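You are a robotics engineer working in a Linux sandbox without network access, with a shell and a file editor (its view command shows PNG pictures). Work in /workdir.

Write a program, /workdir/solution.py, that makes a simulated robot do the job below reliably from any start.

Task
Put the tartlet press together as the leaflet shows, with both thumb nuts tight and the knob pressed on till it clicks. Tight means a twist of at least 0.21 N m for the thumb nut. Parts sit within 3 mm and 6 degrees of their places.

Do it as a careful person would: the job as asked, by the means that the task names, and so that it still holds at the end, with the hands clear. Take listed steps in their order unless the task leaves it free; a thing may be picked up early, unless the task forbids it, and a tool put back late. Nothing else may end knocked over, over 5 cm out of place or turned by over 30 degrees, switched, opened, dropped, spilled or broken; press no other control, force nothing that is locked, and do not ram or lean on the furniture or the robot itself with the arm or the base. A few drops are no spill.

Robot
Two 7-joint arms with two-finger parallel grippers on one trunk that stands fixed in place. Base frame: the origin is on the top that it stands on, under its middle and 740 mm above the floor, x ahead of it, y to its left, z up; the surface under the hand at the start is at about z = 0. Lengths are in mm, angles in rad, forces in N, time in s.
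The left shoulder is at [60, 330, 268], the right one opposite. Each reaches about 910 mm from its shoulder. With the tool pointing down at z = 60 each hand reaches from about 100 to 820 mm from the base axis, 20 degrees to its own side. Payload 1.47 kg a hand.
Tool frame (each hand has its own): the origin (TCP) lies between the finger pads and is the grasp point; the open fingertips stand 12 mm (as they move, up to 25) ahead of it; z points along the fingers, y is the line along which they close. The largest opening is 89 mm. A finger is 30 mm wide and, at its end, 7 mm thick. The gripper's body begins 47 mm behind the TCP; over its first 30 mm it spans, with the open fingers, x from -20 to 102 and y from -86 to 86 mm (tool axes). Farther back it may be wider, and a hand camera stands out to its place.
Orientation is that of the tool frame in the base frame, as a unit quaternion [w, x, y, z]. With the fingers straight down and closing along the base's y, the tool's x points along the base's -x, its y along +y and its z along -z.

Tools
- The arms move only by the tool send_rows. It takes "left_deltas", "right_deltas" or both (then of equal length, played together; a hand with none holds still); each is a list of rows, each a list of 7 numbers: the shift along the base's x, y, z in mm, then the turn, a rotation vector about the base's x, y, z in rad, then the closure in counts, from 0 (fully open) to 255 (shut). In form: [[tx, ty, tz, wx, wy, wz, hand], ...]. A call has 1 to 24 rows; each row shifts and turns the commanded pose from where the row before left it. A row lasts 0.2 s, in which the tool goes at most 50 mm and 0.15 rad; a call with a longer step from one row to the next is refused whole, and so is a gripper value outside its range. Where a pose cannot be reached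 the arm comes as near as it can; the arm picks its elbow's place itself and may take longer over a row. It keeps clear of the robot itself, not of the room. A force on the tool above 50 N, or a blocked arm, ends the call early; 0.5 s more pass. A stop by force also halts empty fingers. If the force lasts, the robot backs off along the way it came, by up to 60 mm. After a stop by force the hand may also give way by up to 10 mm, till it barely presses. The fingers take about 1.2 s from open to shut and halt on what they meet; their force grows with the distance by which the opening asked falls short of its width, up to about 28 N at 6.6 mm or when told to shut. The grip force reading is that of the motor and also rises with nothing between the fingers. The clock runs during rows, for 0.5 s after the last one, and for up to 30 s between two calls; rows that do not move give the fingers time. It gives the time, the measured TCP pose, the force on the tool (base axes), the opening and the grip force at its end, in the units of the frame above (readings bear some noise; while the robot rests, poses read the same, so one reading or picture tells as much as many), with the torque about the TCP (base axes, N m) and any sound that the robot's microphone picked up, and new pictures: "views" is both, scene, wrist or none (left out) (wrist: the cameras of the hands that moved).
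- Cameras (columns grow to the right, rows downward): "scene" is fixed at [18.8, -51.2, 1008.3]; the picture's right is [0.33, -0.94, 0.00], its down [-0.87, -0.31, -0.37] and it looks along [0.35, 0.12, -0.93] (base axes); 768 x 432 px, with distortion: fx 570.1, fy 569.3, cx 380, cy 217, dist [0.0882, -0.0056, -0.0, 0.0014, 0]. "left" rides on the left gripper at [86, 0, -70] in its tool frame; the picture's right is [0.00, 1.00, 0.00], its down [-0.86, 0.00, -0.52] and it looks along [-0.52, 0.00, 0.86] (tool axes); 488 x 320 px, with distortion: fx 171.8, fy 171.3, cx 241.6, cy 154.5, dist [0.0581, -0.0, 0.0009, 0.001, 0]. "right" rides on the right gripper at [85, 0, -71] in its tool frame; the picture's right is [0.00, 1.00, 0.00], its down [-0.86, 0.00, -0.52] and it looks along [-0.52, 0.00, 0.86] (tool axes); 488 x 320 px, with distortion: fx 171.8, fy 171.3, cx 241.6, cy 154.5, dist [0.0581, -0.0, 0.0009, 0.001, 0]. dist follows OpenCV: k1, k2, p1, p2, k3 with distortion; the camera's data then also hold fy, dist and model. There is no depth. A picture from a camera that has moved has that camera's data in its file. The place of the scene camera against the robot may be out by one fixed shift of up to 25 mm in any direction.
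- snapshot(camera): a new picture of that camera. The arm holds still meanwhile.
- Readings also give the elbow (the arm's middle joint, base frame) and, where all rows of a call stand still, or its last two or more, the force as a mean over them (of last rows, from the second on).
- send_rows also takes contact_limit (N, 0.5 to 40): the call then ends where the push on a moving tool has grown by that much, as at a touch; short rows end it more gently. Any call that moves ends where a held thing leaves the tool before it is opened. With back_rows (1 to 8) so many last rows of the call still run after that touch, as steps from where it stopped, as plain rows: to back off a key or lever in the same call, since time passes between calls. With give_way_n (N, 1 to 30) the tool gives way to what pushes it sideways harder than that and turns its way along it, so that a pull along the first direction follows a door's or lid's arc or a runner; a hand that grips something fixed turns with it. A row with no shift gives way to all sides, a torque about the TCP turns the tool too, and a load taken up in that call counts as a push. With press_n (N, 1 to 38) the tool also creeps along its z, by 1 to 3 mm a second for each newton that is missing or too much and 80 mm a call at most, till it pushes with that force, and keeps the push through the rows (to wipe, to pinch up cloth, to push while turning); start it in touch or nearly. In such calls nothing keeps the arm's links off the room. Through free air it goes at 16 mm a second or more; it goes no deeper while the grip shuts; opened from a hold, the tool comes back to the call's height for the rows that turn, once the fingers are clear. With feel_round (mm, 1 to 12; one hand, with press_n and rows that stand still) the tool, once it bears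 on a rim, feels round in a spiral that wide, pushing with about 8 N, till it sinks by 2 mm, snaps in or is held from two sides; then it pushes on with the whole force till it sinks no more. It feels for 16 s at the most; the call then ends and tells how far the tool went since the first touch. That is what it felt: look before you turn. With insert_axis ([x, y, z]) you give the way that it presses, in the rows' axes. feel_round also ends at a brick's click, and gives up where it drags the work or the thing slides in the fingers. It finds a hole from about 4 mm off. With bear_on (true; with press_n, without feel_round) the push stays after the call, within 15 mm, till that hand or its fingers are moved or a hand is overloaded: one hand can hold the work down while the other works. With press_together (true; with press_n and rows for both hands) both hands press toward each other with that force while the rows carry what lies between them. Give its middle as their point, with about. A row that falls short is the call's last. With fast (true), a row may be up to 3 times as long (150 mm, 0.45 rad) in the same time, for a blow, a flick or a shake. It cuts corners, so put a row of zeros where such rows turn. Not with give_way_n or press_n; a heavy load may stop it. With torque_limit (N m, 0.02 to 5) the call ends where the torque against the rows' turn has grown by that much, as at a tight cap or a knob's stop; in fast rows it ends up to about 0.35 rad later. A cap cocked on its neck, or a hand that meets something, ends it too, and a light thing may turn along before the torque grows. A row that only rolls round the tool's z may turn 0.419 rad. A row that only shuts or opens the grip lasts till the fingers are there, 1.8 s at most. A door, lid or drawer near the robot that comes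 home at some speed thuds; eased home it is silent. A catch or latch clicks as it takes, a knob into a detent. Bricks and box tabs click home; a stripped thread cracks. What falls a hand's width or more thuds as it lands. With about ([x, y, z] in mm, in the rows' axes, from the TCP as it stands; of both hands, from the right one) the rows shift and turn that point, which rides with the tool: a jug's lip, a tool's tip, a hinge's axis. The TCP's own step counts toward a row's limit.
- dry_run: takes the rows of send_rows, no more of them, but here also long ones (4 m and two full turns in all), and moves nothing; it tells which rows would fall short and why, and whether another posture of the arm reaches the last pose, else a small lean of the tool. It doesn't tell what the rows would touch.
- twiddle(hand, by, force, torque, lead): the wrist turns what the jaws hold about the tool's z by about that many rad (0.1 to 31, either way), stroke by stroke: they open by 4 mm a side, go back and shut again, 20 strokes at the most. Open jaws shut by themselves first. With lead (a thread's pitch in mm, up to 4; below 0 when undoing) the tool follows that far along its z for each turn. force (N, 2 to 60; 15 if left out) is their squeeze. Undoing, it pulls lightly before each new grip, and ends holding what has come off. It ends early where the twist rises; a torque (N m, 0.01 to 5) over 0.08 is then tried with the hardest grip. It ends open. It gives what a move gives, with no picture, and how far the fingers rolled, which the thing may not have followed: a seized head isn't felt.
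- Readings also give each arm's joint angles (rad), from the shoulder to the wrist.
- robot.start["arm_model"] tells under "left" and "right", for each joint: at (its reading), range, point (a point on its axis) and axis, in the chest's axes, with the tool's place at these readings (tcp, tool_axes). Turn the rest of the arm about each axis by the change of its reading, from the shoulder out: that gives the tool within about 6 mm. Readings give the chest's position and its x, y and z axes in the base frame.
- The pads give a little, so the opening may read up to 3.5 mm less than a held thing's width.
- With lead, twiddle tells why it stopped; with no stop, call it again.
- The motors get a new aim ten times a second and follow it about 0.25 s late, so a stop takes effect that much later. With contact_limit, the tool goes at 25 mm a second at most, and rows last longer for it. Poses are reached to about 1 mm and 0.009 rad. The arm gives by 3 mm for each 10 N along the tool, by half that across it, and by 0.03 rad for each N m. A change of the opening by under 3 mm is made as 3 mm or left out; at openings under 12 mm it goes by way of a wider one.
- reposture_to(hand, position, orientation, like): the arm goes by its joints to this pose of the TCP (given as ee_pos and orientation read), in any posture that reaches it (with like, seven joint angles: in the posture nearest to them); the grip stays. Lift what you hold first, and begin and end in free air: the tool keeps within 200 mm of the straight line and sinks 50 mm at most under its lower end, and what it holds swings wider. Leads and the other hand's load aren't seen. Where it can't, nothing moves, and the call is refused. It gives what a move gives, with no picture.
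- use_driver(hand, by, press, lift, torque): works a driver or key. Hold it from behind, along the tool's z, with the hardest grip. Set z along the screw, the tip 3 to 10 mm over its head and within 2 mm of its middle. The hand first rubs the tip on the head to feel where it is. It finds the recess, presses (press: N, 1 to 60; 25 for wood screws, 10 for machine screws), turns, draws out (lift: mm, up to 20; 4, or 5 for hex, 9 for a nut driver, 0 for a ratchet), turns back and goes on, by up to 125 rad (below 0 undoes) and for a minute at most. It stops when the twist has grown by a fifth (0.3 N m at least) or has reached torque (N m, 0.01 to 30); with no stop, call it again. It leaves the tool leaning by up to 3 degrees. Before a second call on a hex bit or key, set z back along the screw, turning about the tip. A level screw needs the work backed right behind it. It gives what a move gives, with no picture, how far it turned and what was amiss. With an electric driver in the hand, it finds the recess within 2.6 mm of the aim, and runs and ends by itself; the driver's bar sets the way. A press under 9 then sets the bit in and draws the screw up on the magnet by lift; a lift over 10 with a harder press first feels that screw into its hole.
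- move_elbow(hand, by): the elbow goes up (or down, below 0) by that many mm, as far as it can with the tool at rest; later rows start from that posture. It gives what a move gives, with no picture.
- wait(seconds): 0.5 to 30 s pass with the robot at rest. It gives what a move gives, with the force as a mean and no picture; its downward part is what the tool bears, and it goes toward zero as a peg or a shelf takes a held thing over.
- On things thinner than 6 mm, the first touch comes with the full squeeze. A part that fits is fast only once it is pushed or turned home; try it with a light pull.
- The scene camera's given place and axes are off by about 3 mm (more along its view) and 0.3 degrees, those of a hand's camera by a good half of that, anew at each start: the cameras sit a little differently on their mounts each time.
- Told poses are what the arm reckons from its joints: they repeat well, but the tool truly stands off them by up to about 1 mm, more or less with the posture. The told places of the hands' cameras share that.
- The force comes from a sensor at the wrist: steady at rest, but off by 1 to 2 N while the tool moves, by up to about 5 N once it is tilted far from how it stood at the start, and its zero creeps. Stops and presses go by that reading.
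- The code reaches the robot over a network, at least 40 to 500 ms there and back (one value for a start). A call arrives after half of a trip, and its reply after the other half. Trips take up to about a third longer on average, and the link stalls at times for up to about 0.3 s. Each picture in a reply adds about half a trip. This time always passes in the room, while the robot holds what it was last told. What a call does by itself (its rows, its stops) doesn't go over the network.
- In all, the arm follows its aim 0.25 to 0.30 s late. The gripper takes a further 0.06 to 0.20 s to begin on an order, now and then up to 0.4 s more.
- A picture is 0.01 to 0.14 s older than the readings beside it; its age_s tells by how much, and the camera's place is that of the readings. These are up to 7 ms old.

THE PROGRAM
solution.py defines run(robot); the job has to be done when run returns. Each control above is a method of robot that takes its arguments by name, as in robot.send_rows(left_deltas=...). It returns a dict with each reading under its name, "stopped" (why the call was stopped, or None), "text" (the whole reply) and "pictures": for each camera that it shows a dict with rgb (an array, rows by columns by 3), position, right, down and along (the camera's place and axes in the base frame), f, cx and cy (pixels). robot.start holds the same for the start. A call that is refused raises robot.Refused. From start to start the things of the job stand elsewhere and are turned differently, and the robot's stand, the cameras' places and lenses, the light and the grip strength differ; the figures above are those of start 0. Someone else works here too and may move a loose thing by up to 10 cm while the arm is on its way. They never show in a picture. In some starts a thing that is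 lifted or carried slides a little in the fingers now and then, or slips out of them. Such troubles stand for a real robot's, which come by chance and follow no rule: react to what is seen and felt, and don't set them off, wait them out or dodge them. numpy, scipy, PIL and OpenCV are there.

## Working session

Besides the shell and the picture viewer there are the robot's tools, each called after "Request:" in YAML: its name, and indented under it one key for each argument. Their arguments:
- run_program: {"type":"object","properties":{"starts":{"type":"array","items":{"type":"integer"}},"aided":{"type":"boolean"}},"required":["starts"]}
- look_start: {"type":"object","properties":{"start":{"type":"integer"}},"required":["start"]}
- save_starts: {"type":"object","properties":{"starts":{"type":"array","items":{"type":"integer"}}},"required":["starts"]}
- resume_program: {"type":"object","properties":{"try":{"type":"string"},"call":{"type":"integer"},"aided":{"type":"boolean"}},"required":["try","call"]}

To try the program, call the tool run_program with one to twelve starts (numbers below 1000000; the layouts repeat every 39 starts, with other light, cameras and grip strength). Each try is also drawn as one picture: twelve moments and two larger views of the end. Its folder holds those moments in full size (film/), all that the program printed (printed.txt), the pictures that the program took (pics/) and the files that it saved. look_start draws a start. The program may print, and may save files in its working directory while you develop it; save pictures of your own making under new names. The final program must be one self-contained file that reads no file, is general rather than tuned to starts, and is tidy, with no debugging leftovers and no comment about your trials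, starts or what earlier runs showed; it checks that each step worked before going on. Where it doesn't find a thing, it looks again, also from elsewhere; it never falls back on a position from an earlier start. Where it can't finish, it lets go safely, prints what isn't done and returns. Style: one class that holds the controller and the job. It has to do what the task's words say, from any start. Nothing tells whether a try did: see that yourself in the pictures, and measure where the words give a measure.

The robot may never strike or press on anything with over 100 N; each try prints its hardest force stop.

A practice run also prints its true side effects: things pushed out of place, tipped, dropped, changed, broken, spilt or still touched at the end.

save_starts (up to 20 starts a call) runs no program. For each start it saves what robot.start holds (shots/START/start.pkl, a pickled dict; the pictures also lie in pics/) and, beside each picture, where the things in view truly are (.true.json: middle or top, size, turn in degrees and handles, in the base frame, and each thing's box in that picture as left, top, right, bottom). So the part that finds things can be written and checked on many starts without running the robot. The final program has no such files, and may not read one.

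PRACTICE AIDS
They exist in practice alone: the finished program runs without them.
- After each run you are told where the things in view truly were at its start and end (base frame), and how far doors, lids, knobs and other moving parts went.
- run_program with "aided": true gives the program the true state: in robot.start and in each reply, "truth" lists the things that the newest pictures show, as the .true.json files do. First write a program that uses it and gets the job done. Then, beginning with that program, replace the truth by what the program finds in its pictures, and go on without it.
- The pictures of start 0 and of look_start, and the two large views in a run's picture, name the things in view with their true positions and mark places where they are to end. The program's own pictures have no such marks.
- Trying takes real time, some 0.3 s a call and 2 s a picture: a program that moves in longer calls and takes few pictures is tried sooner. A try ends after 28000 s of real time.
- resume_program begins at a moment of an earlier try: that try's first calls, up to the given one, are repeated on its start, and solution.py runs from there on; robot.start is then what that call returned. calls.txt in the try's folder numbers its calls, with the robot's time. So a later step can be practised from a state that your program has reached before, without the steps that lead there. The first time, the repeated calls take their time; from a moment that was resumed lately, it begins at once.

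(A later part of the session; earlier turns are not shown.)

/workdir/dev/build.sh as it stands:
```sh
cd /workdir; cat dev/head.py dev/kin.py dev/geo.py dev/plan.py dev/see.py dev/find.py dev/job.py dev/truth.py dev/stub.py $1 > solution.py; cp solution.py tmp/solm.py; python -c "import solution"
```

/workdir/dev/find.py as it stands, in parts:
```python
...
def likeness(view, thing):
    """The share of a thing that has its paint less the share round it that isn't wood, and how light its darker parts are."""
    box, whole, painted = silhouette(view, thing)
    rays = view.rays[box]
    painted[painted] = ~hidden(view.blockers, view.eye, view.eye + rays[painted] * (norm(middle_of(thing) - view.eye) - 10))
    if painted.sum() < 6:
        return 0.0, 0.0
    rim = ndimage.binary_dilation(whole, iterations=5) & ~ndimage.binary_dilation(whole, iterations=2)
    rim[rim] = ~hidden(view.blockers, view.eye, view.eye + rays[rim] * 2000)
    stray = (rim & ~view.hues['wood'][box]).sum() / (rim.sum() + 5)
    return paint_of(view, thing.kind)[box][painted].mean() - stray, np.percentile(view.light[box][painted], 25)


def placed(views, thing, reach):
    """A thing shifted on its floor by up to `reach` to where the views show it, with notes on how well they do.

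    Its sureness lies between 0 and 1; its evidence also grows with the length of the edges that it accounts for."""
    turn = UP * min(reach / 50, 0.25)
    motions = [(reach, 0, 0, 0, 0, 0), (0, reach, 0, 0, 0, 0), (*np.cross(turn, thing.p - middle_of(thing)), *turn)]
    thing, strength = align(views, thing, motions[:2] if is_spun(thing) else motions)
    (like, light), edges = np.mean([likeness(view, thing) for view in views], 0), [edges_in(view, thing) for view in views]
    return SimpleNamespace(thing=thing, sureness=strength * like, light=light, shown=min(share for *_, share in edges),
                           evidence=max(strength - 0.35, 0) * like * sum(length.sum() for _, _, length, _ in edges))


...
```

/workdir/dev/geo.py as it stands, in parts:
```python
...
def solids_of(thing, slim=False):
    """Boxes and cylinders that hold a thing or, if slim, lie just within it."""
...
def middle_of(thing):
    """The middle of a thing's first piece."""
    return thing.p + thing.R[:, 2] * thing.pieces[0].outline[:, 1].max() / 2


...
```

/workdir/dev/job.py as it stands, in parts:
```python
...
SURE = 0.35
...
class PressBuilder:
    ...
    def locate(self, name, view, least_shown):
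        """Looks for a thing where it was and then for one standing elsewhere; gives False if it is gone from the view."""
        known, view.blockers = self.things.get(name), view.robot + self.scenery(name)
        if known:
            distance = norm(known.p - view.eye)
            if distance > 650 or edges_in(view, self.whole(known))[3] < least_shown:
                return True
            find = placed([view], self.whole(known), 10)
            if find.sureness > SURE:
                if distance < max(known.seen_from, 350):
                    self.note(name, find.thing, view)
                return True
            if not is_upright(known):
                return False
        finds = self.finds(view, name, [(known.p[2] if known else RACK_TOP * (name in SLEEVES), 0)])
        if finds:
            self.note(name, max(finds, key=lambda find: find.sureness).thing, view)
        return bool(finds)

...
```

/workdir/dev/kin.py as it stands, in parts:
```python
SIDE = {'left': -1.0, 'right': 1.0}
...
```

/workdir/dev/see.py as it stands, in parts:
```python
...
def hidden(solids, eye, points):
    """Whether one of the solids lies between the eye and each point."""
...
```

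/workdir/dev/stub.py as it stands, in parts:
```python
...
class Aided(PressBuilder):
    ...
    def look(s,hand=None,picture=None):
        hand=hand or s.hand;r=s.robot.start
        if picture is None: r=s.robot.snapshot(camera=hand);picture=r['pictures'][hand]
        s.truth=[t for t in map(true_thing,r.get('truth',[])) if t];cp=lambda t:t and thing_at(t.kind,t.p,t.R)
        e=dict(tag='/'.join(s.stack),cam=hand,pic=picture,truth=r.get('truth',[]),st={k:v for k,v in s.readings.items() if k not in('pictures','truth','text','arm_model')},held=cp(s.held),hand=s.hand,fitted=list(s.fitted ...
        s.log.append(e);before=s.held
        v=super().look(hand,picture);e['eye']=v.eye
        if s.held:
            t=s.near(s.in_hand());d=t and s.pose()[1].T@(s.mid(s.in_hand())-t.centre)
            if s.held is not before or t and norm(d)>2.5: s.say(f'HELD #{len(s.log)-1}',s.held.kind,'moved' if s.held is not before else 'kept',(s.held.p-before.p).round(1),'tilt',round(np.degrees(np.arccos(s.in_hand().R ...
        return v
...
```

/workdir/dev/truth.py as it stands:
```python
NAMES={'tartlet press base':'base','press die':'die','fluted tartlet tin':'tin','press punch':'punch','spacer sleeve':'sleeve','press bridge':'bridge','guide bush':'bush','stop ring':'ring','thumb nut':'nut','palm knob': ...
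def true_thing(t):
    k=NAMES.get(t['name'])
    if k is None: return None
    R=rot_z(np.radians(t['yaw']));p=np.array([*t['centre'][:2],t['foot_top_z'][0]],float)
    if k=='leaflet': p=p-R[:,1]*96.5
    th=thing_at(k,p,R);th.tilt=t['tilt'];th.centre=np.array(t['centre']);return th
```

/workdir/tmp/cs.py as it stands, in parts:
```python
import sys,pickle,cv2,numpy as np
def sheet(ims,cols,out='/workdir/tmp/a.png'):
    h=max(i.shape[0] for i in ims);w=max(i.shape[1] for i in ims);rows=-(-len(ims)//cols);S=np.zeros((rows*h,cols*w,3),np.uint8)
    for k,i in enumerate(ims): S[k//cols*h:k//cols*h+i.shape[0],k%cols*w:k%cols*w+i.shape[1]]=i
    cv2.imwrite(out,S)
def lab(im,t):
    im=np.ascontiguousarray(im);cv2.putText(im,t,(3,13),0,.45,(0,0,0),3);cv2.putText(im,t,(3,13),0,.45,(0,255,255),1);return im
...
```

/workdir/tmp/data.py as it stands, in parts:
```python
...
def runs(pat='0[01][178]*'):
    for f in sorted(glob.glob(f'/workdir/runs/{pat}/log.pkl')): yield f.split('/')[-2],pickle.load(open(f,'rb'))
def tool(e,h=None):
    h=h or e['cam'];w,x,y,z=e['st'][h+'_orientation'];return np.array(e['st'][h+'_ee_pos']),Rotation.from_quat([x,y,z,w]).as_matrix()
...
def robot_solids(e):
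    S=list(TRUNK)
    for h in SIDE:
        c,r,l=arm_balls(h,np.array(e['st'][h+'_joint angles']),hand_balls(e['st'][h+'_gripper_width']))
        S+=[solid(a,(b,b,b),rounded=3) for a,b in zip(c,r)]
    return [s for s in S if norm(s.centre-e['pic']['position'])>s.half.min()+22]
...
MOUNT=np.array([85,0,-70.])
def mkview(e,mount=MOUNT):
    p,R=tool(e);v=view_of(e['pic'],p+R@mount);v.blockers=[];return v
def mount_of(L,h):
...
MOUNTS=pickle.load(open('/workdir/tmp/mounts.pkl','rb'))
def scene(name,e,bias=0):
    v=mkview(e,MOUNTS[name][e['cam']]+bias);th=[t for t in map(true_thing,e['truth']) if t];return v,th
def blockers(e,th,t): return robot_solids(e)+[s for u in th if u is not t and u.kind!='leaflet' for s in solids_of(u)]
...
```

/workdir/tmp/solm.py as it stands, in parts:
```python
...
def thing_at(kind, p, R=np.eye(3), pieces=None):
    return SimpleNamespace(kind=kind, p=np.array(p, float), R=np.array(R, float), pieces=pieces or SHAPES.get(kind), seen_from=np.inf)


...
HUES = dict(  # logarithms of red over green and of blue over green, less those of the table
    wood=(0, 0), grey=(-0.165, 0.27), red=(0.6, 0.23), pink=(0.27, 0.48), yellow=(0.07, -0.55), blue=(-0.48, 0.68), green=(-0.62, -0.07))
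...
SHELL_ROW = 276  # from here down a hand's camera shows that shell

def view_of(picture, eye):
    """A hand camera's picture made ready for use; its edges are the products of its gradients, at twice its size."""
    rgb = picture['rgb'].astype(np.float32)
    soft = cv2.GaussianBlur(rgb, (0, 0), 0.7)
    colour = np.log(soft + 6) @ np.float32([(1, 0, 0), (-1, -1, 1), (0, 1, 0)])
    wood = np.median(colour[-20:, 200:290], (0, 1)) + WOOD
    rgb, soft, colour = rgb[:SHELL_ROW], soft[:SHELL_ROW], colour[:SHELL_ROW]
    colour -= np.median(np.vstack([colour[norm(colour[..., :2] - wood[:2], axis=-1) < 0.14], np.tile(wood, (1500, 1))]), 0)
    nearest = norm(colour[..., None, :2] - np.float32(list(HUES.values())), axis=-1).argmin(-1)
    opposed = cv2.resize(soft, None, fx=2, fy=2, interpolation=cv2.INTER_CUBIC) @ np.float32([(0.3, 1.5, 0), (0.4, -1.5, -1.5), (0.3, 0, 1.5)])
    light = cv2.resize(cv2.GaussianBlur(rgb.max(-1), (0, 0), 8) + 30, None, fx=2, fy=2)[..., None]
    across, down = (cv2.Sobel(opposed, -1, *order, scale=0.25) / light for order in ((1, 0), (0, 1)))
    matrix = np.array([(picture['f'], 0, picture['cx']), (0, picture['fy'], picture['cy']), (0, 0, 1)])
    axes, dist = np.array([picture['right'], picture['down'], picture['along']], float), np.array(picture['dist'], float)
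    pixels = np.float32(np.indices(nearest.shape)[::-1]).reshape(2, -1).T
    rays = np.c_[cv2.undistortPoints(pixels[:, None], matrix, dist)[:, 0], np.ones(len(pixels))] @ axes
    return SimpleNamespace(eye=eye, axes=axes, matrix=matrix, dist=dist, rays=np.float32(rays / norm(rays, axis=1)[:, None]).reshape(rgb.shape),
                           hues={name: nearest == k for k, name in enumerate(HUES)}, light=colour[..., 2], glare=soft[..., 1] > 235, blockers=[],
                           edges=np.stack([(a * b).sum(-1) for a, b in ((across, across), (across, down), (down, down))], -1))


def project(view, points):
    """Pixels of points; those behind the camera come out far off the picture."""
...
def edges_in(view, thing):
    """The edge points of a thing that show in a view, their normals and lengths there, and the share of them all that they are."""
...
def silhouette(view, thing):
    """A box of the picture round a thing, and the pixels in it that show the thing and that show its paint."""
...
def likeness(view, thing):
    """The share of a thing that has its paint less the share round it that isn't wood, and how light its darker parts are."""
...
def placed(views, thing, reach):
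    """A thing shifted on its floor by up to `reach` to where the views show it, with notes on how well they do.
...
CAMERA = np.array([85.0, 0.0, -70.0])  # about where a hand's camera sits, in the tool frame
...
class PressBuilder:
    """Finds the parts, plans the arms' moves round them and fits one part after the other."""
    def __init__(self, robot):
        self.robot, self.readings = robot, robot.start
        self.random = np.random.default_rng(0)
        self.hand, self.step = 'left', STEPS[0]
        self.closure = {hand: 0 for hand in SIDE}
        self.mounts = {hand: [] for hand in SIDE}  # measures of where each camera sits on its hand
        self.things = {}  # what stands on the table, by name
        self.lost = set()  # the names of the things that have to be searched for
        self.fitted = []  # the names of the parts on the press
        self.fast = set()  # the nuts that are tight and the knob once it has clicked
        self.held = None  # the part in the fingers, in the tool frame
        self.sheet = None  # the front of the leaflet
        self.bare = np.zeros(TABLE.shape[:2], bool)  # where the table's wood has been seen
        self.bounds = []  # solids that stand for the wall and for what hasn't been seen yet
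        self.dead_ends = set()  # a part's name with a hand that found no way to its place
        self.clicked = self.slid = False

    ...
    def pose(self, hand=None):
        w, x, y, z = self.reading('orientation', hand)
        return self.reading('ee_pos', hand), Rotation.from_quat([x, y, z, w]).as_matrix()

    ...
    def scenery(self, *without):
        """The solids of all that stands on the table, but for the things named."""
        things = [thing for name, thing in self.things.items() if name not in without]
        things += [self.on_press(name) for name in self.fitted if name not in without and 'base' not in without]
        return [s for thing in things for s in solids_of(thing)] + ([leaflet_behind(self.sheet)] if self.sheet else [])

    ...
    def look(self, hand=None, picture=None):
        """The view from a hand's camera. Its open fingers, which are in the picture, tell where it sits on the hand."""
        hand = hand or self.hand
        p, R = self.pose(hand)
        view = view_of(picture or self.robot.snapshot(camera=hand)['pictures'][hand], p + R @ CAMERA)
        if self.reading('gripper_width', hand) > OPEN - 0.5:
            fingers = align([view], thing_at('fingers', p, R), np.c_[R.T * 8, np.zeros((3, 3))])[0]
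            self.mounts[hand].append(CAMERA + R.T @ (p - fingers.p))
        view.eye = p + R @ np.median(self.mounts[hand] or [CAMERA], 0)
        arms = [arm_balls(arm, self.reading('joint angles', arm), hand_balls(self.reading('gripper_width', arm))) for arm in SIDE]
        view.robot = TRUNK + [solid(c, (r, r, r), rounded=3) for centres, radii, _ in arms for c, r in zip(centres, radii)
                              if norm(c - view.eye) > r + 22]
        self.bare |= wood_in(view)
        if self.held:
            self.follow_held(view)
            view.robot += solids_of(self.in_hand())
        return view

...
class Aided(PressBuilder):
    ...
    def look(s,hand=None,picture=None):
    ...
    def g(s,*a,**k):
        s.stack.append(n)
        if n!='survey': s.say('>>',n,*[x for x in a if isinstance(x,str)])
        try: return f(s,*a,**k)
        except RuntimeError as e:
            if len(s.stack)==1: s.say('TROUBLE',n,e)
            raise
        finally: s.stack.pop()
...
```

```bash
cd /workdir && cat > tmp/rp.py <<'EOF'
import os;os.environ['OMP_NUM_THREADS']=os.environ['OPENBLAS_NUM_THREADS']='1'
import sys,pickle,glob,time;sys.path[:0]=['/workdir/tmp']
from solm import *
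from cs import sheet,lab
np.set_printoptions(suppress=True,precision=2,linewidth=200)
def load(n): return pickle.load(open(glob.glob(f'/workdir/runs/{n}/log.pkl')[0],'rb'))
def logs(pat):
    for f in sorted(glob.glob(f'/workdir/runs/{pat}/log.pkl')): yield f.split('/')[-2],pickle.load(open(f,'rb'))
def fresh(t): return t and thing_at(t.kind,t.p,t.R)
def replay(L,i):
    e=L[i];rob=SimpleNamespace(start=L[0]['st']);b=PressBuilder(rob);b.readings=e['st'];b.hand=e['hand'];b.step=e['step'];b.held=fresh(e['held']);b.fitted=list(e['fitted'])
    b.things={k:fresh(t) for k,t in e['things'].items()};b.sheet=fresh(e['sheet']);p,R=b.pose(e['cam']);b.mounts[e['cam']]=[R.T@(e['eye']-p)]*3
    v=b.look(e['cam'],e['pic']);v.rgb=e['pic']['rgb'];b.truth=[t for t in map(true_thing,e['truth']) if t];return b,v
def draw(view,things,k=4,crop=None,col=(0,255,0),text=None):
    im=cv2.resize(view.rgb[:,:,::-1],None,fx=k,fy=k,interpolation=cv2.INTER_CUBIC);Q=[]
    for t in things:
        P=edges_in(view,t)[0];q=(project(view,P)+.5)*k;Q.append(q)
        for a in q: cv2.circle(im,(int(a[0]),int(a[1])),1,col,-1)
    if crop:
        q=np.vstack(Q) if Q else [];m=((q.min(0)+q.max(0))/2).astype(int) if len(q) else np.array([244*k,160*k]);w=max(crop//2,int(np.ptp(q,axis=0).max()*.7)) if len(q) else crop
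        im=cv2.copyMakeBorder(im,w,w,w,w,0)[m[1]:m[1]+2*w,m[0]:m[0]+2*w];im=cv2.resize(im,(2*crop,2*crop),interpolation=cv2.INTER_AREA)
    im=np.ascontiguousarray(im)
    if text: cv2.putText(im,text,(3,13),0,.45,(255,255,0),1)
    return im
EOF
cat tmp/cs.py; cat > tmp/e1.py <<'EOF'
from rp import *
ims=[]
for n,I in(('014_start0',(14,15,20,25)),('014_start22',(21,22,23,29))):
    L=load(n)
    for i in I:
        b,v=replay(L,i);v.blockers=v.robot+b.scenery('tin');f=placed([v],b.things['tin'],10);box,whole,pt=silhouette(v,f.thing)
        print(n,i,round(f.sureness,2),likeness(v,f.thing),f.shown,{k:round(m[box][pt].mean(),2) for k,m in v.hues.items()});ims.append(draw(v,[f.thing],4,160))
sheet(ims,4)
EOF
python tmp/e1.py
```

```text
import sys,pickle,cv2,numpy as np
def sheet(ims,cols,out='/workdir/tmp/a.png'):
    h=max(i.shape[0] for i in ims);w=max(i.shape[1] for i in ims);rows=-(-len(ims)//cols);S=np.zeros((rows*h,cols*w,3),np.uint8)
    for k,i in enumerate(ims): S[k//cols*h:k//cols*h+i.shape[0],k%cols*w:k%cols*w+i.shape[1]]=i
    cv2.imwrite(out,S)
def lab(im,t):
    im=np.ascontiguousarray(im);cv2.putText(im,t,(3,13),0,.45,(0,0,0),3);cv2.putText(im,t,(3,13),0,.45,(0,255,255),1);return im
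if __name__=='__main__':
    L=pickle.load(open(f'/workdir/runs/{sys.argv[1]}/log.pkl','rb'))
    if len(sys.argv)<3: print([(i,e['tag']) for i,e in enumerate(L)])
    else: sheet([lab(L[int(i)]['pic']['rgb'][:,:,::-1],i+' '+L[int(i)]['tag']) for i in sys.argv[3:]],int(sys.argv[2]))
014_start0 14 0.59 (np.float64(0.9512342739214986), np.float32(-0.38402748)) 1.0 {'wood': np.float64(0.0), 'grey': np.float64(1.0), 'red': np.float64(0.0), 'pink': np.float64(0.0), 'yellow': np.float64(0.0), 'blue': np.float64(0.0), 'green': np.float64(0.0)}
014_start0 15 0.34 (np.float64(0.5581395348837209), np.float32(-0.40308952)) 1.0 {'wood': np.float64(0.0), 'grey': np.float64(1.0), 'red': np.float64(0.0), 'pink': np.float64(0.0), 'yellow': np.float64(0.0), 'blue': np.float64(0.0), 'green': np.float64(0.0)}
014_start0 20 0.32 (np.float64(0.5644820295983086), np.float32(-0.3343035)) 1.0 {'wood': np.float64(0.0), 'grey': np.float64(1.0), 'red': np.float64(0.0), 'pink': np.float64(0.0), 'yellow': np.float64(0.0), 'blue': np.float64(0.0), 'green': np.float64(0.0)}
014_start0 25 0.32 (np.float64(0.5594989561586639), np.float32(-0.34505582)) 1.0 {'wood': np.float64(0.0), 'grey': np.float64(1.0), 'red': np.float64(0.0), 'pink': np.float64(0.0), 'yellow': np.float64(0.0), 'blue': np.float64(0.0), 'green': np.float64(0.0)}
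014_start22 21 0.56 (np.float64(0.9085787044405539), np.float32(-0.45946097)) 1.0 {'wood': np.float64(0.03), 'grey': np.float64(0.97), 'red': np.float64(0.0), 'pink': np.float64(0.0), 'yellow': np.float64(0.0), 'blue': np.float64(0.0), 'green': np.float64(0.0)}
014_start22 22 0.45 (np.float64(0.6865858746299266), np.float32(-0.3004217)) 1.0 {'wood': np.float64(0.03), 'grey': np.float64(0.97), 'red': np.float64(0.0), 'pink': np.float64(0.0), 'yellow': np.float64(0.0), 'blue': np.float64(0.0), 'green': np.float64(0.0)}
014_start22 23 0.31 (np.float64(0.4869707590717338), np.float32(-0.42860007)) 1.0 {'wood': np.float64(0.05), 'grey': np.float64(0.95), 'red': np.float64(0.0), 'pink': np.float64(0.0), 'yellow': np.float64(0.0), 'blue': np.float64(0.0), 'green': np.float64(0.0)}
014_start22 29 0.25 (np.float64(0.406603762862382), np.float32(-0.4310789)) 1.0 {'wood': np.float64(0.04), 'grey': np.float64(0.96), 'red': np.float64(0.0), 'pink': np.float64(0.0), 'yellow': np.float64(0.0), 'blue': np.float64(0.0), 'green': np.float64(0.0)}
```

View /workdir/tmp/a.png

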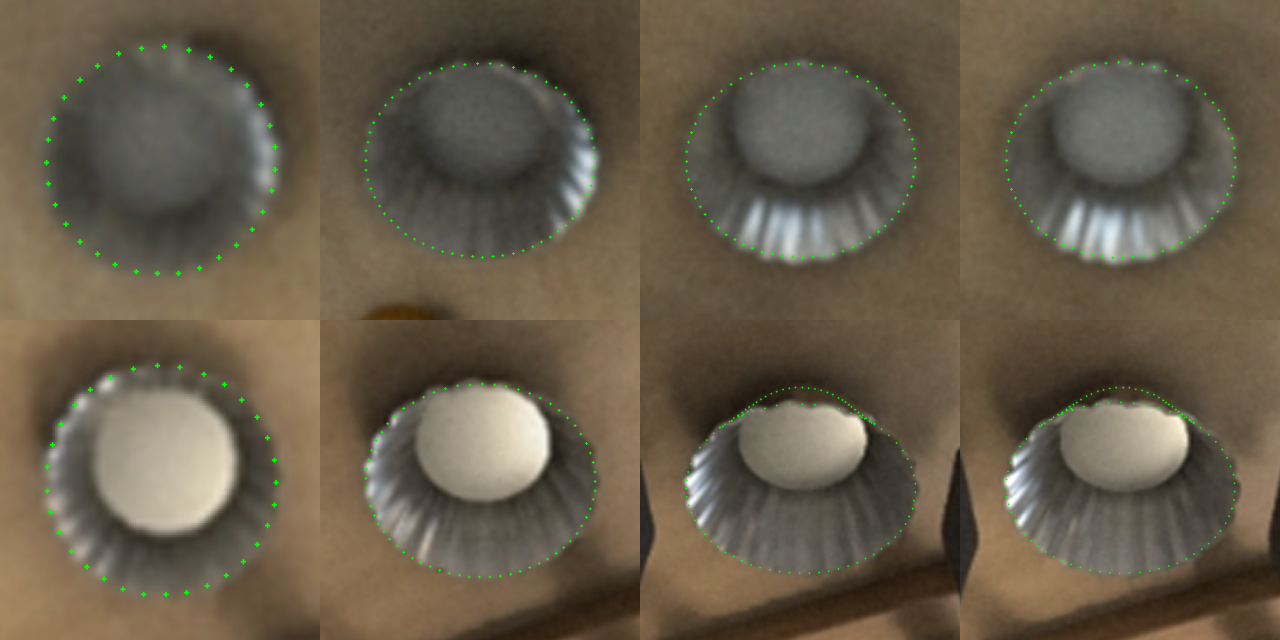

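```bash
cd /workdir && sed -i 's/glare=soft\[..., 1\] > 235, blockers=\[\],/glare=soft[..., 1] > 235, blockers=[], colour=colour,/' tmp/solm.py && cat > tmp/e2.py <<'EOF'
from rp import *
ims=[]
for n,I in(('014_start0',(15,20)),('014_start22',(22,23,29))):
    L=load(n)
    for i in I:
        b,v=replay(L,i);v.blockers=v.robot+b.scenery('tin');f=placed([v],b.things['tin'],10);box,whole,pt=silhouette(v,f.thing)
        rim = ndimage.binary_dilation(whole, iterations=5) & ~ndimage.binary_dilation(whole, iterations=2)
        G=np.array(HUES['grey']);g=v.colour[...,:2]@G/(G@G)
        print(n,i,'in',np.percentile(g[box][pt],[5,25,50,75]),'rim',np.percentile(g[box][rim],[25,50,75,90,98]),'light',np.percentile(v.light[box][rim],[5,25,50]),v.rgb[box][rim].mean(0))
        ims+=[v.rgb[:276,:,::-1],cv2.applyColorMap(np.uint8(np.clip(g*128+64,0,255)),cv2.COLORMAP_JET)]
sheet(ims[:2]+ims[6:],2)
EOF
python tmp/e2.py
```

```text
014_start0 15 in [0.64 0.7  0.78 0.84] rim [0.32 0.47 0.63 0.85 1.06] light [-0.9  -0.56 -0.13] [84.96 79.94 69.59]
014_start0 20 in [0.63 0.75 0.87 0.91] rim [0.32 0.46 0.63 0.76 0.86] light [-0.49 -0.37 -0.26] [88.77 82.84 70.4 ]
014_start22 22 in [0.53 0.65 0.68 0.76] rim [0.16 0.35 0.52 0.71 1.  ] light [-0.91 -0.47 -0.19] [97.59 85.63 70.99]
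014_start22 23 in [0.5  0.63 0.66 0.76] rim [0.17 0.46 0.65 0.8  1.12] light [-1.12 -0.64 -0.29] [90.66 81.85 70.76]
014_start22 29 in [0.52 0.62 0.66 0.76] rim [0.25 0.54 0.71 0.88 1.1 ] light [-1.13 -0.57 -0.29] [99.18 91.05 80.33]
```

View /workdir/tmp/a.png

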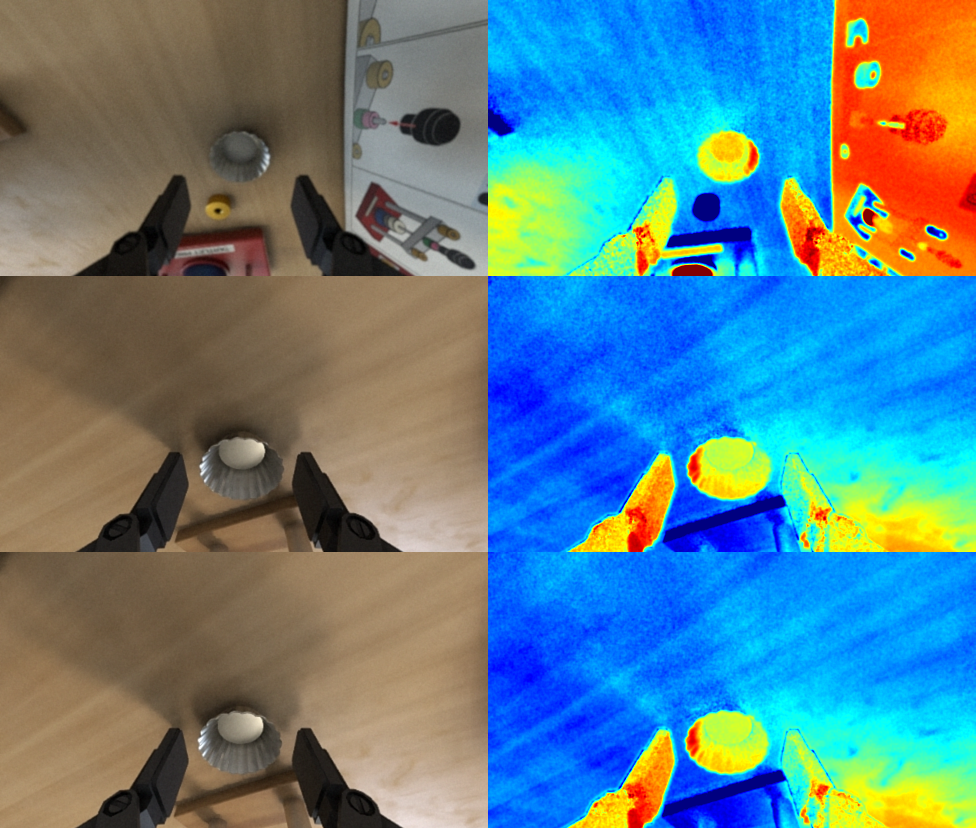

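```bash
cd /workdir && cat > tmp/ed.py <<'EOF'
g='dev/geo.py';j='dev/job.py';f='dev/find.py';k='dev/kin.py';se='dev/see.py';pl='dev/plan.py';st='dev/stub.py'
def sub(f,a,b,n=1):
    s=open(f).read();assert s.count(a)>=1,(f,a);assert n==0 or s.count(a)==1,('many',f,a);open(f,'w').write(s.replace(a,b))
EOF
python - <<'EOF'
import sys;sys.path[:0]=['tmp']
from ed import *
sub(f,'''    """The share of a thing that has its paint less the share round it that isn't wood, and how light its darker parts are."""
    box, whole, painted = silhouette(view, thing)
    rays = view.rays[box]
    painted[painted] = ~hidden(view.blockers, view.eye, view.eye + rays[painted] * (norm(middle_of(thing) - view.eye) - 10))
    if painted.sum() < 6:
        return 0.0, 0.0
    rim = ndimage.binary_dilation(whole, iterations=5) & ~ndimage.binary_dilation(whole, iterations=2)
''','''    """The share of a thing that has its paint, the share round it that isn't wood, and how light its darker parts are."""
    box, whole, painted = silhouette(view, thing)
    rays, distance = view.rays[box], norm(middle_of(thing) - view.eye)
    painted[painted] = ~hidden(view.blockers, view.eye, view.eye + rays[painted] * (distance - 10))
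    if painted.sum() < 6:
        return 0.0, 0.0, 0.0
    whole = ndimage.binary_dilation(whole, iterations=max(2, round(550 / distance)))
    rim = ndimage.binary_dilation(whole, iterations=3) & ~whole
''')
sub(f,'[painted].mean() - stray, np.perc','[painted].mean(), stray, np.perc')
sub(f,'''    Its sureness lies between 0 and 1; its evidence also grows with the length of the edges that it accounts for."""''','''    Its match lies between 0 and 1. Its sureness is less where it doesn't stand out from the table, and its evidence
    grows with the length of the edges that it accounts for."""''')
sub(f,'''    (like, light), edges = np''','''    (paint, stray, light), edges = np''')
sub(f,'''SimpleNamespace(thing=thing, sureness=strength * like, light=light, shown=min(share for *_, share in edges),
                           evidence=max(strength - 0.35, 0) * like * sum(length.sum() for _, _, length, _ in edges))''','''SimpleNamespace(thing=thing, match=strength * paint, sureness=strength * (paint - stray), light=light, shown=min(share for *_, share in edges),
                           evidence=max(strength - 0.35, 0) * (paint - stray) * sum(length.sum() for _, _, length, _ in edges))''')
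sub(j,'''            if find.sureness > SURE:
                if distance''','''            if find.match > SURE:
                if distance''')
EOF
sh dev/build.sh; cat > tmp/e3.py <<'EOF'
from data import *
import collections
D=collections.defaultdict(list);bias=np.array([.4,0,0])
for name,L in runs('0[01][178]*'):
    for i,e in enumerate(L):
        if e['cam']=='scene' or not e['tag'].startswith(('pick','press')): continue
        p,R=tool(e);v,th=scene(name,e,bias)
        if e['tag'][:4]=='pick':
            k=e['tag'].split()[1];c=[t for t in th if t.kind==k and t.p[2]<15 and t.tilt<3]
            if not c: continue
            t=min(c,key=lambda t:norm(t.centre-p));v.blockers=blockers(e,th,t);f=placed([v],t,10);key=k+(' hi' if p[2]-t.p[2]>170 else ' lo')
        else:
            t=[t for t in th if t.kind=='base']
            if not t or not e['held']: continue
            t=t[0];b=PressBuilder(SimpleNamespace(start=0));b.things={'base':thing_at('base',e['things']['base']['p'],e['things']['base']['R'])};b.fitted=e['fitted']
            h=e['held'];held=thing_at(h['kind'],p+R@h['p'],R@h['R']);v.blockers=robot_solids(e)+solids_of(held);f=placed([v],b.whole(b.things['base']),10);key='base with '+h['kind']
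        D[key].append((f.match,f.sureness,f.shown))
for k in sorted(D):
    a=np.array(D[k]);print(f'{k:18}',len(a),'match',np.percentile(a[:,0],[0,5,50]).round(2),'sure',np.percentile(a[:,1],[0,5,50]).round(2),'shown',np.percentile(a[:,2],[0,5,50]).round(2))
EOF
export OMP_NUM_THREADS=1 OPENBLAS_NUM_THREADS=1; time python tmp/e3.py
```

```text
base with bridge   40 match [0.55 0.57 0.65] sure [0.52 0.55 0.63] shown [0.04 0.05 0.13]
base with bush     36 match [0.49 0.54 0.59] sure [0.49 0.54 0.59] shown [0.71 0.72 0.76]
base with die      70 match [0.5  0.53 0.6 ] sure [0.33 0.45 0.59] shown [0.51 0.52 0.77]
base with knob     28 match [0.52 0.52 0.56] sure [0.52 0.52 0.56] shown [0.72 0.72 0.82]
base with nut      84 match [0.44 0.48 0.54] sure [-0.15  0.45  0.52] shown [0.52 0.58 0.73]
base with punch    40 match [0.5  0.53 0.6 ] sure [0.5  0.53 0.6 ] shown [0.71 0.71 0.72]
base with ring     40 match [0.51 0.51 0.56] sure [0.51 0.51 0.56] shown [0.77 0.81 0.97]
base with sleeve   92 match [0.49 0.53 0.6 ] sure [0.49 0.52 0.6 ] shown [0.46 0.51 0.89]
base with tin      42 match [0.53 0.55 0.62] sure [0.46 0.5  0.61] shown [0.62 0.63 0.7 ]
bridge hi          21 match [0.72 0.72 0.75] sure [0.72 0.72 0.75] shown [1. 1. 1.]
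bridge lo          42 match [0.51 0.63 0.7 ] sure [0.43 0.57 0.68] shown [0.83 1.   1.  ]
bush hi            17 match [0.69 0.7  0.74] sure [0.69 0.7  0.74] shown [0.79 0.96 1.  ]
bush lo            34 match [0.47 0.57 0.66] sure [0.01 0.27 0.66] shown [1. 1. 1.]
die hi             35 match [0.63 0.64 0.67] sure [0.54 0.62 0.67] shown [0.53 0.87 1.  ]
die lo             87 match [0.25 0.56 0.59] sure [-0.05 -0.02  0.59] shown [1. 1. 1.]
knob hi            14 match [0.62 0.62 0.67] sure [0.14 0.45 0.67] shown [0.75 0.91 1.  ]
knob lo            31 match [0.38 0.5  0.61] sure [-0.25  0.08  0.61] shown [1. 1. 1.]
nut hi             40 match [0.54 0.61 0.69] sure [0.54 0.61 0.69] shown [1. 1. 1.]
nut lo             104 match [0.39 0.48 0.66] sure [-0.19 -0.13  0.63] shown [0.93 1.   1.  ]
punch hi           22 match [0.64 0.65 0.7 ] sure [0.64 0.65 0.7 ] shown [1. 1. 1.]
punch lo           44 match [0.58 0.59 0.64] sure [0.58 0.59 0.64] shown [1. 1. 1.]
ring hi            16 match [0.7  0.7  0.72] sure [0.7  0.7  0.72] shown [1. 1. 1.]
ring lo            32 match [0.55 0.61 0.66] sure [0.1  0.31 0.66] shown [1. 1. 1.]
sleeve hi          42 match [0.52 0.54 0.58] sure [0.52 0.54 0.58] shown [0.76 1.   1.  ]
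sleeve lo          84 match [0.48 0.53 0.6 ] sure [-0.1   0.52  0.6 ] shown [1. 1. 1.]
tin hi             23 match [0.49 0.57 0.6 ] sure [0.48 0.53 0.58] shown [1. 1. 1.]
tin lo             46 match [0.27 0.52 0.6 ] sure [-0.24  0.29  0.5 ] shown [0.91 1.   1.  ]
real	4m42.644s
user	4m46.672s
sys	0m6.220s
```

```bash
cd /workdir && cat > tmp/e4.py <<'EOF'
from data import *
ims=[];bias=np.array([.4,0,0]);PAL=np.uint8([(60,110,150),(160,160,160),(0,0,220),(200,120,255),(0,220,240),(230,60,0),(0,180,0)])
for name,L in runs('0[01][178]*'):
    n=0
    for i,e in enumerate(L):
        if e['cam']=='scene' or not e['tag'].startswith(('pick')) or tool(e)[0][2]>120: continue
        v,th=scene(name,e,bias);w=v.hues['wood'].mean()
        if w<.35:
            print(name,i,e['tag'],round(w,2),np.median(e['pic']['rgb'][-20:,200:290],(0,1)),np.median(e['pic']['rgb'][:150],(0,1)));n+=1
            if n==1 and len(ims)<12: ims+=[lab(e['pic']['rgb'][:,:,::-1],f'{name} {i}'),PAL[np.argmax(list(v.hues.values()),0)]]
sheet(ims,4)
EOF
export OMP_NUM_THREADS=1 OPENBLAS_NUM_THREADS=1; time python tmp/e4.py
```

```text
008_start12 87 pick knob 0.0 [114.  99.  90.] [131. 110.  89.]
008_start12 88 pick knob 0.0 [103.  90.  80.] [124. 105.  85.]
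008_start26 71 pick nut 2 0.01 [157. 145. 131.] [149. 134. 100.]
008_start26 72 pick nut 2 0.01 [160. 150. 136.] [148. 132.  98.]
008_start26 73 pick nut 2 0.01 [175. 166. 152.] [164. 144. 108.]
008_start26 74 pick nut 2 0.01 [157. 145. 131.] [149. 134. 101.]
008_start26 75 pick nut 2 0.01 [162. 151. 138.] [149. 133.  99.]
008_start26 76 pick nut 2 0.01 [149. 140. 128.] [139. 121.  90.]
008_start26 77 pick nut 2 0.01 [154. 143. 129.] [146. 131.  99.]
008_start26 78 pick nut 2 0.01 [152. 142. 129.] [140. 125.  92.]
008_start26 79 pick nut 2 0.01 [165. 156. 142.] [154. 135. 101.]
008_start26 80 pick nut 2 0.01 [170. 158. 142.] [161. 145. 109.]
008_start26 81 pick nut 2 0.01 [169. 158. 144.] [155. 139. 103.]
008_start26 82 pick nut 2 0.01 [153. 145. 132.] [143. 125.  94.]
008_start26 83 pick nut 2 0.01 [167. 155. 139.] [158. 142. 107.]
008_start26 84 pick nut 2 0.01 [168. 156. 142.] [154. 138. 103.]
008_start26 85 pick nut 2 0.01 [154. 145. 133.] [145. 127.  95.]
008_start26 86 pick nut 2 0.01 [157. 146. 131.] [149. 134. 100.]
008_start26 87 pick nut 2 0.01 [171. 160. 145.] [158. 141. 105.]
008_start26 88 pick nut 2 0.01 [152. 144. 131.] [142. 124.  93.]
008_start27 54 pick nut 1 0.01 [103.  87.  79.] [129. 100.  77.]
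008_start29 11 pick die 0.01 [139.  125.5 107. ] [142. 117.  87.]
008_start31 12 pick die 0.07 [133. 115. 101.] [157. 129.  95.]
008_start31 18 pick die 0.09 [137. 118. 104.] [162. 132.  98.]
008_start7 80 pick bush 0.03 [177. 152. 126.] [164. 133.  94.]
011_start13 56 pick nut 1 0.12 [122. 108. 102.] [134. 109.  84.]
011_start13 63 pick nut 2 0.06 [123. 109. 100.] [149. 121.  91.]
011_start17 12 pick die 0.32 [115. 100.  89.] [132. 106.  77.]
011_start2 11 pick die 0.01 [145. 126. 110.] [139. 114.  88.]
011_start2 12 pick die 0.01 [114.  98.  84.] [107.  86.  63.]
011_start26 65 pick nut 2 0.02 [193. 180. 166.] [177. 155. 119.]
011_start26 66 pick nut 2 0.02 [165.  154.5 142. ] [152. 133. 101.]
011_start26 67 pick nut 2 0.02 [151. 141. 128.] [137. 117.  85.]
011_start26 71 pick nut 2 0.03 [163. 151. 139.] [148. 130.  99.]
011_start26 72 pick nut 2 0.02 [167. 155. 142.] [152. 133. 102.]
011_start26 73 pick nut 2 0.05 [163. 153. 140.] [144. 123.  92.]
011_start29 11 pick die 0.0 [160.5 141.5 124. ] [165. 136. 102.]
011_start29 58 pick nut 1 0.09 [181. 163. 147.] [162. 136. 102.]
011_start29 64 pick nut 1 0.05 [154.  138.5 123. ] [143. 119.  89.]
011_start29 65 pick nut 1 0.02 [148.  134.5 119. ] [144. 120.  90.]
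011_start36 65 pick nut 2 0.26 [137. 119. 105.] [156. 127.  96.]
011_start36 78 pick ring 0.11 [168. 144. 130.] [183. 145. 106.]
011_start8 17 pick tin 0.1 [133. 114.  96.] [127. 103.  74.]
011_start8 18 pick tin 0.03 [136. 114.  94.] [110.  84.  60.]
real	1m3.684s
user	1m0.591s
sys	0m2.455s
```

View /workdir/tmp/a.png

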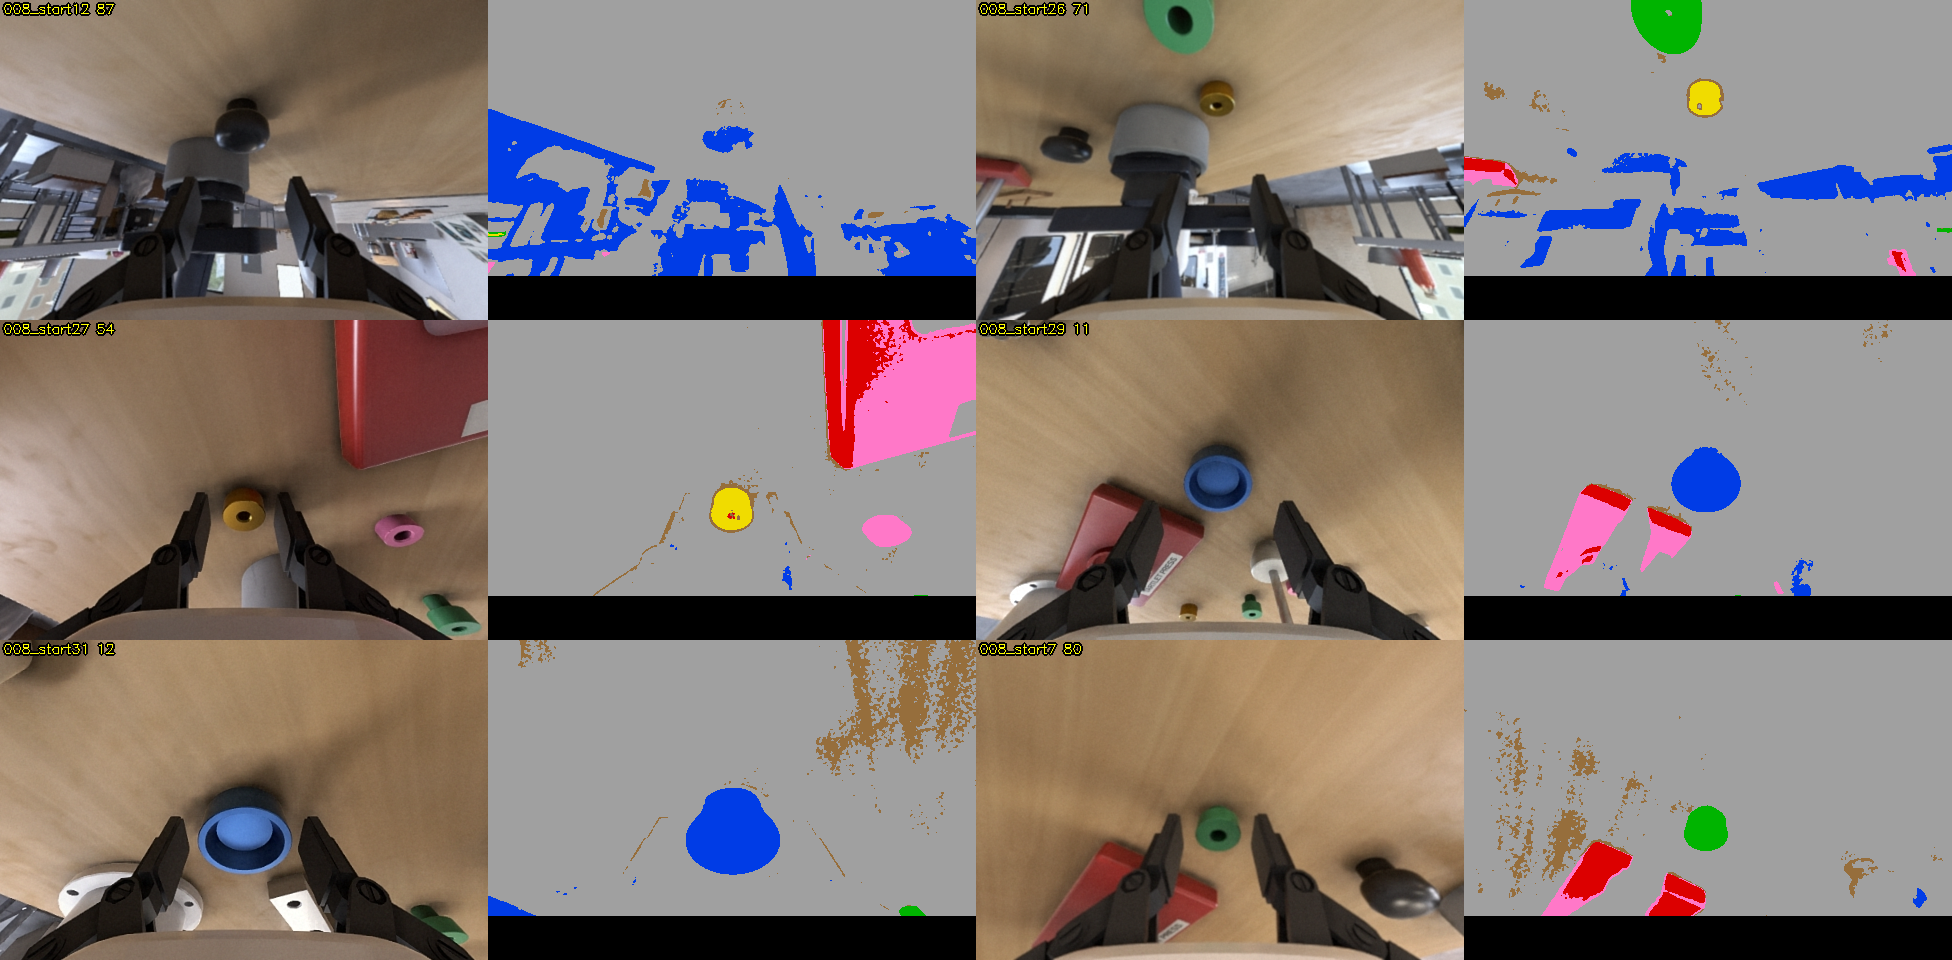

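```bash
cd /workdir && python - <<'EOF'
import sys;sys.path[:0]=['tmp']
from ed import *
sub(se,'''def view_of(picture, eye):
    """A hand camera's picture made ready for use; its edges are the products of its gradients, at twice its size."""
''','''def view_of(picture, eye, woods):
    """A hand camera's picture made ready for use; `woods` are the hues that the table had in its earlier ones.

    The view's edges are the products of its gradients, at twice its size."""
''')
sub(se,'''    rgb, soft, colour = rgb[:SHELL_ROW], soft[:SHELL_ROW], colour[:SHELL_ROW]
    colour -= np.median(np.vstack([colour[norm(colour[..., :2] - wood[:2], axis=-1) < 0.14], np.tile(wood, (1500, 1))]), 0)
''','''    wood[:2] = np.median(woods or [wood[:2]], 0)
    rgb, soft, colour = rgb[:SHELL_ROW], soft[:SHELL_ROW], colour[:SHELL_ROW]
    for _ in range(2):
        wood = np.median(np.vstack([colour[norm(colour[..., :2] - wood[:2], axis=-1) < 0.14], np.tile(wood, (1500, 1))]), 0)
    colour -= wood
''')
sub(se,"glare=soft[..., 1] > 235, blockers=[],","glare=soft[..., 1] > 235, wood=wood[:2], blockers=[],")
sub(j,"""['pictures'][hand], p + R @ CAMERA)
""","""['pictures'][hand], p + R @ CAMERA, self.woods[hand])
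        self.woods[hand].append(view.wood)
""")
sub(j,"""        self.things = {}  #""","""        self.woods = {hand: [] for hand in SIDE}  # measures of the table's hue in each camera
        self.things = {}  #""")
sub(st,"s.log.append(e);","e['woods']=list(s.woods[hand]);s.log.append(e);")
sub('tmp/rp.py',"    v=b.look(","    b.woods[e['cam']]=list(e.get('woods',[]))\n    v=b.look(")
sub('tmp/data.py',"def mkview(e,mount=MOUNT):\n    p,R=tool(e);v=view_of(e['pic'],p+R@mount);","def mkview(e,mount=MOUNT,woods=[]):\n    p,R=tool(e);v=view_of(e['pic'],p+R@mount,woods);")
sub('tmp/data.py',"v=mkview(e,MOUNTS[name][e['cam']]+bias);","W=WOODS.setdefault((name,e['cam']),[]);v=mkview(e,MOUNTS[name][e['cam']]+bias,W);W.append(v.wood);")
sub('tmp/data.py',"def scene(","WOODS={}\ndef scene(")
EOF
sh dev/build.sh; cat > tmp/e5.py <<'EOF'
from data import *
for name,L in runs('0[01][178]*'):
    for h in SIDE:
        W=[];S=[]
        for i,e in enumerate(L):
            if e['cam']!=h or i>14 and i%3: continue
            v=mkview(e,MOUNT,W);W.append(v.wood);S.append(v.hues['wood'].mean())
        W=np.array(W);m=np.median(W,0);print(name,h[0],len(W),'first',(W[0]-m).round(2),'max dev',np.abs(W-m).max(0).round(2),'min share',round(min(S),2),end=' | ' if h=='left' else '\n')
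EOF
export OMP_NUM_THREADS=1 OPENBLAS_NUM_THREADS=1; time python tmp/e5.py | sed 's/  */ /g'
```

```text
007_start0 l 36 first [ 0.01 -0.02] max dev [0.01 0.02] min share 0.47 | 007_start0 r 3 first [ 0.01 -0. ] max dev [0.01 0.01] min share 0.5
007_start22 l 42 first [ 0.01 -0.02] max dev [0.01 0.03] min share 0.46 | 007_start22 r 3 first [ 0.01 -0.01] max dev [0.01 0.01] min share 0.45
007_start4 l 40 first [ 0.01 -0.01] max dev [0.01 0.02] min share 0.46 | 007_start4 r 3 first [ 0.01 -0. ] max dev [0.01 0.01] min share 0.51
008_start12 l 14 first [ 0.01 -0.01] max dev [0.01 0.02] min share 0.21 | 008_start12 r 27 first [ 0. -0.01] max dev [0.03 0.04] min share 0.11
008_start14 l 36 first [ 0. -0.02] max dev [0.02 0.03] min share 0.22 | 008_start14 r 4 first [0. 0.] max dev [0. 0.01] min share 0.12
008_start18 l 24 first [0. 0.] max dev [0.01 0.01] min share 0.23 | 008_start18 r 10 first [ 0. -0.] max dev [0.01 0.01] min share 0.1
008_start2 l 14 first [ 0. -0.02] max dev [0.01 0.02] min share 0.3 | 008_start2 r 4 first [ 0. -0.] max dev [0. 0.] min share 0.11
008_start21 l 27 first [ 0.01 -0.01] max dev [0.01 0.02] min share 0.34 | 008_start21 r 4 first [ 0. -0.01] max dev [0. 0.01] min share 0.14
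008_start26 l 26 first [ 0.01 -0.02] max dev [0.01 0.03] min share 0.2 | 008_start26 r 12 first [0. 0.] max dev [0.02 0.02] min share 0.32
008_start27 l 31 first [ 0. -0.01] max dev [0.02 0.03] min share 0.21 | 008_start27 r 10 first [ 0.01 -0.01] max dev [0.03 0.02] min share 0.31
008_start29 l 13 first [ 0. -0.01] max dev [0. 0.02] min share 0.24 | 008_start29 r 4 first [ 0. -0.] max dev [0. 0.] min share 0.08
008_start31 l 15 first [ 0. -0.01] max dev [0.02 0.03] min share 0.2 | 008_start31 r 4 first [ 0. -0.01] max dev [0.02 0.02] min share 0.33
008_start36 l 14 first [ 0.01 -0.03] max dev [0.01 0.04] min share 0.14 | 008_start36 r 3 first [-0. 0.01] max dev [0.01 0.01] min share 0.43
008_start7 l 31 first [ 0.01 -0.01] max dev [0.01 0.01] min share 0.21 | 008_start7 r 10 first [ 0. -0.01] max dev [0.01 0.01] min share 0.12
008_start9 l 29 first [ 0. -0.02] max dev [0.01 0.02] min share 0.24 | 008_start9 r 12 first [ 0.01 -0.01] max dev [0.02 0.02] min share 0.15
011_start13 l 20 first [ 0. -0.01] max dev [0.02 0.04] min share 0.14 | 011_start13 r 18 first [ 0.01 -0.01] max dev [0.01 0.02] min share 0.2
011_start17 l 33 first [ 0.01 -0.02] max dev [0.01 0.02] min share 0.2 | 011_start17 r 6 first [ 0. -0.01] max dev [0.01 0.01] min share 0.14
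011_start18 l 19 first [ 0.01 -0. ] max dev [0.01 0.02] min share 0.23 | 011_start18 r 20 first [ 0. -0.01] max dev [0.01 0.01] min share 0.1
011_start2 l 24 first [ 0.01 -0.01] max dev [0.01 0.02] min share 0.3 | 011_start2 r 15 first [ 0.01 -0.02] max dev [0.02 0.02] min share 0.11
011_start21 l 21 first [ 0.01 -0. ] max dev [0.01 0.02] min share 0.34 | 011_start21 r 17 first [ 0.01 -0.02] max dev [0.01 0.02] min share 0.14
011_start26 l 26 first [ 0.01 -0.02] max dev [0.01 0.02] min share 0.2 | 011_start26 r 10 first [ 0. -0.01] max dev [0.02 0.01] min share 0.32
011_start29 l 28 first [ 0. -0.01] max dev [0.01 0.02] min share 0.24 | 011_start29 r 4 first [0. 0.] max dev [0. 0.] min share 0.08
011_start30 l 16 first [0. 0.] max dev [0.01 0.01] min share 0.29 | 011_start30 r 21 first [ 0. -0.01] max dev [0.02 0.01] min share 0.11
011_start36 l 14 first [0. 0.] max dev [0.01 0.03] min share 0.14 | 011_start36 r 25 first [-0. 0.01] max dev [0.01 0.03] min share 0.43
011_start8 l 12 first [ 0. -0.] max dev [0.01 0.01] min share 0.24 | 011_start8 r 4 first [ 0.02 -0.02] max dev [0.02 0.04] min share 0.15
real	2m8.900s
user	2m6.748s
sys	0m1.439s
```

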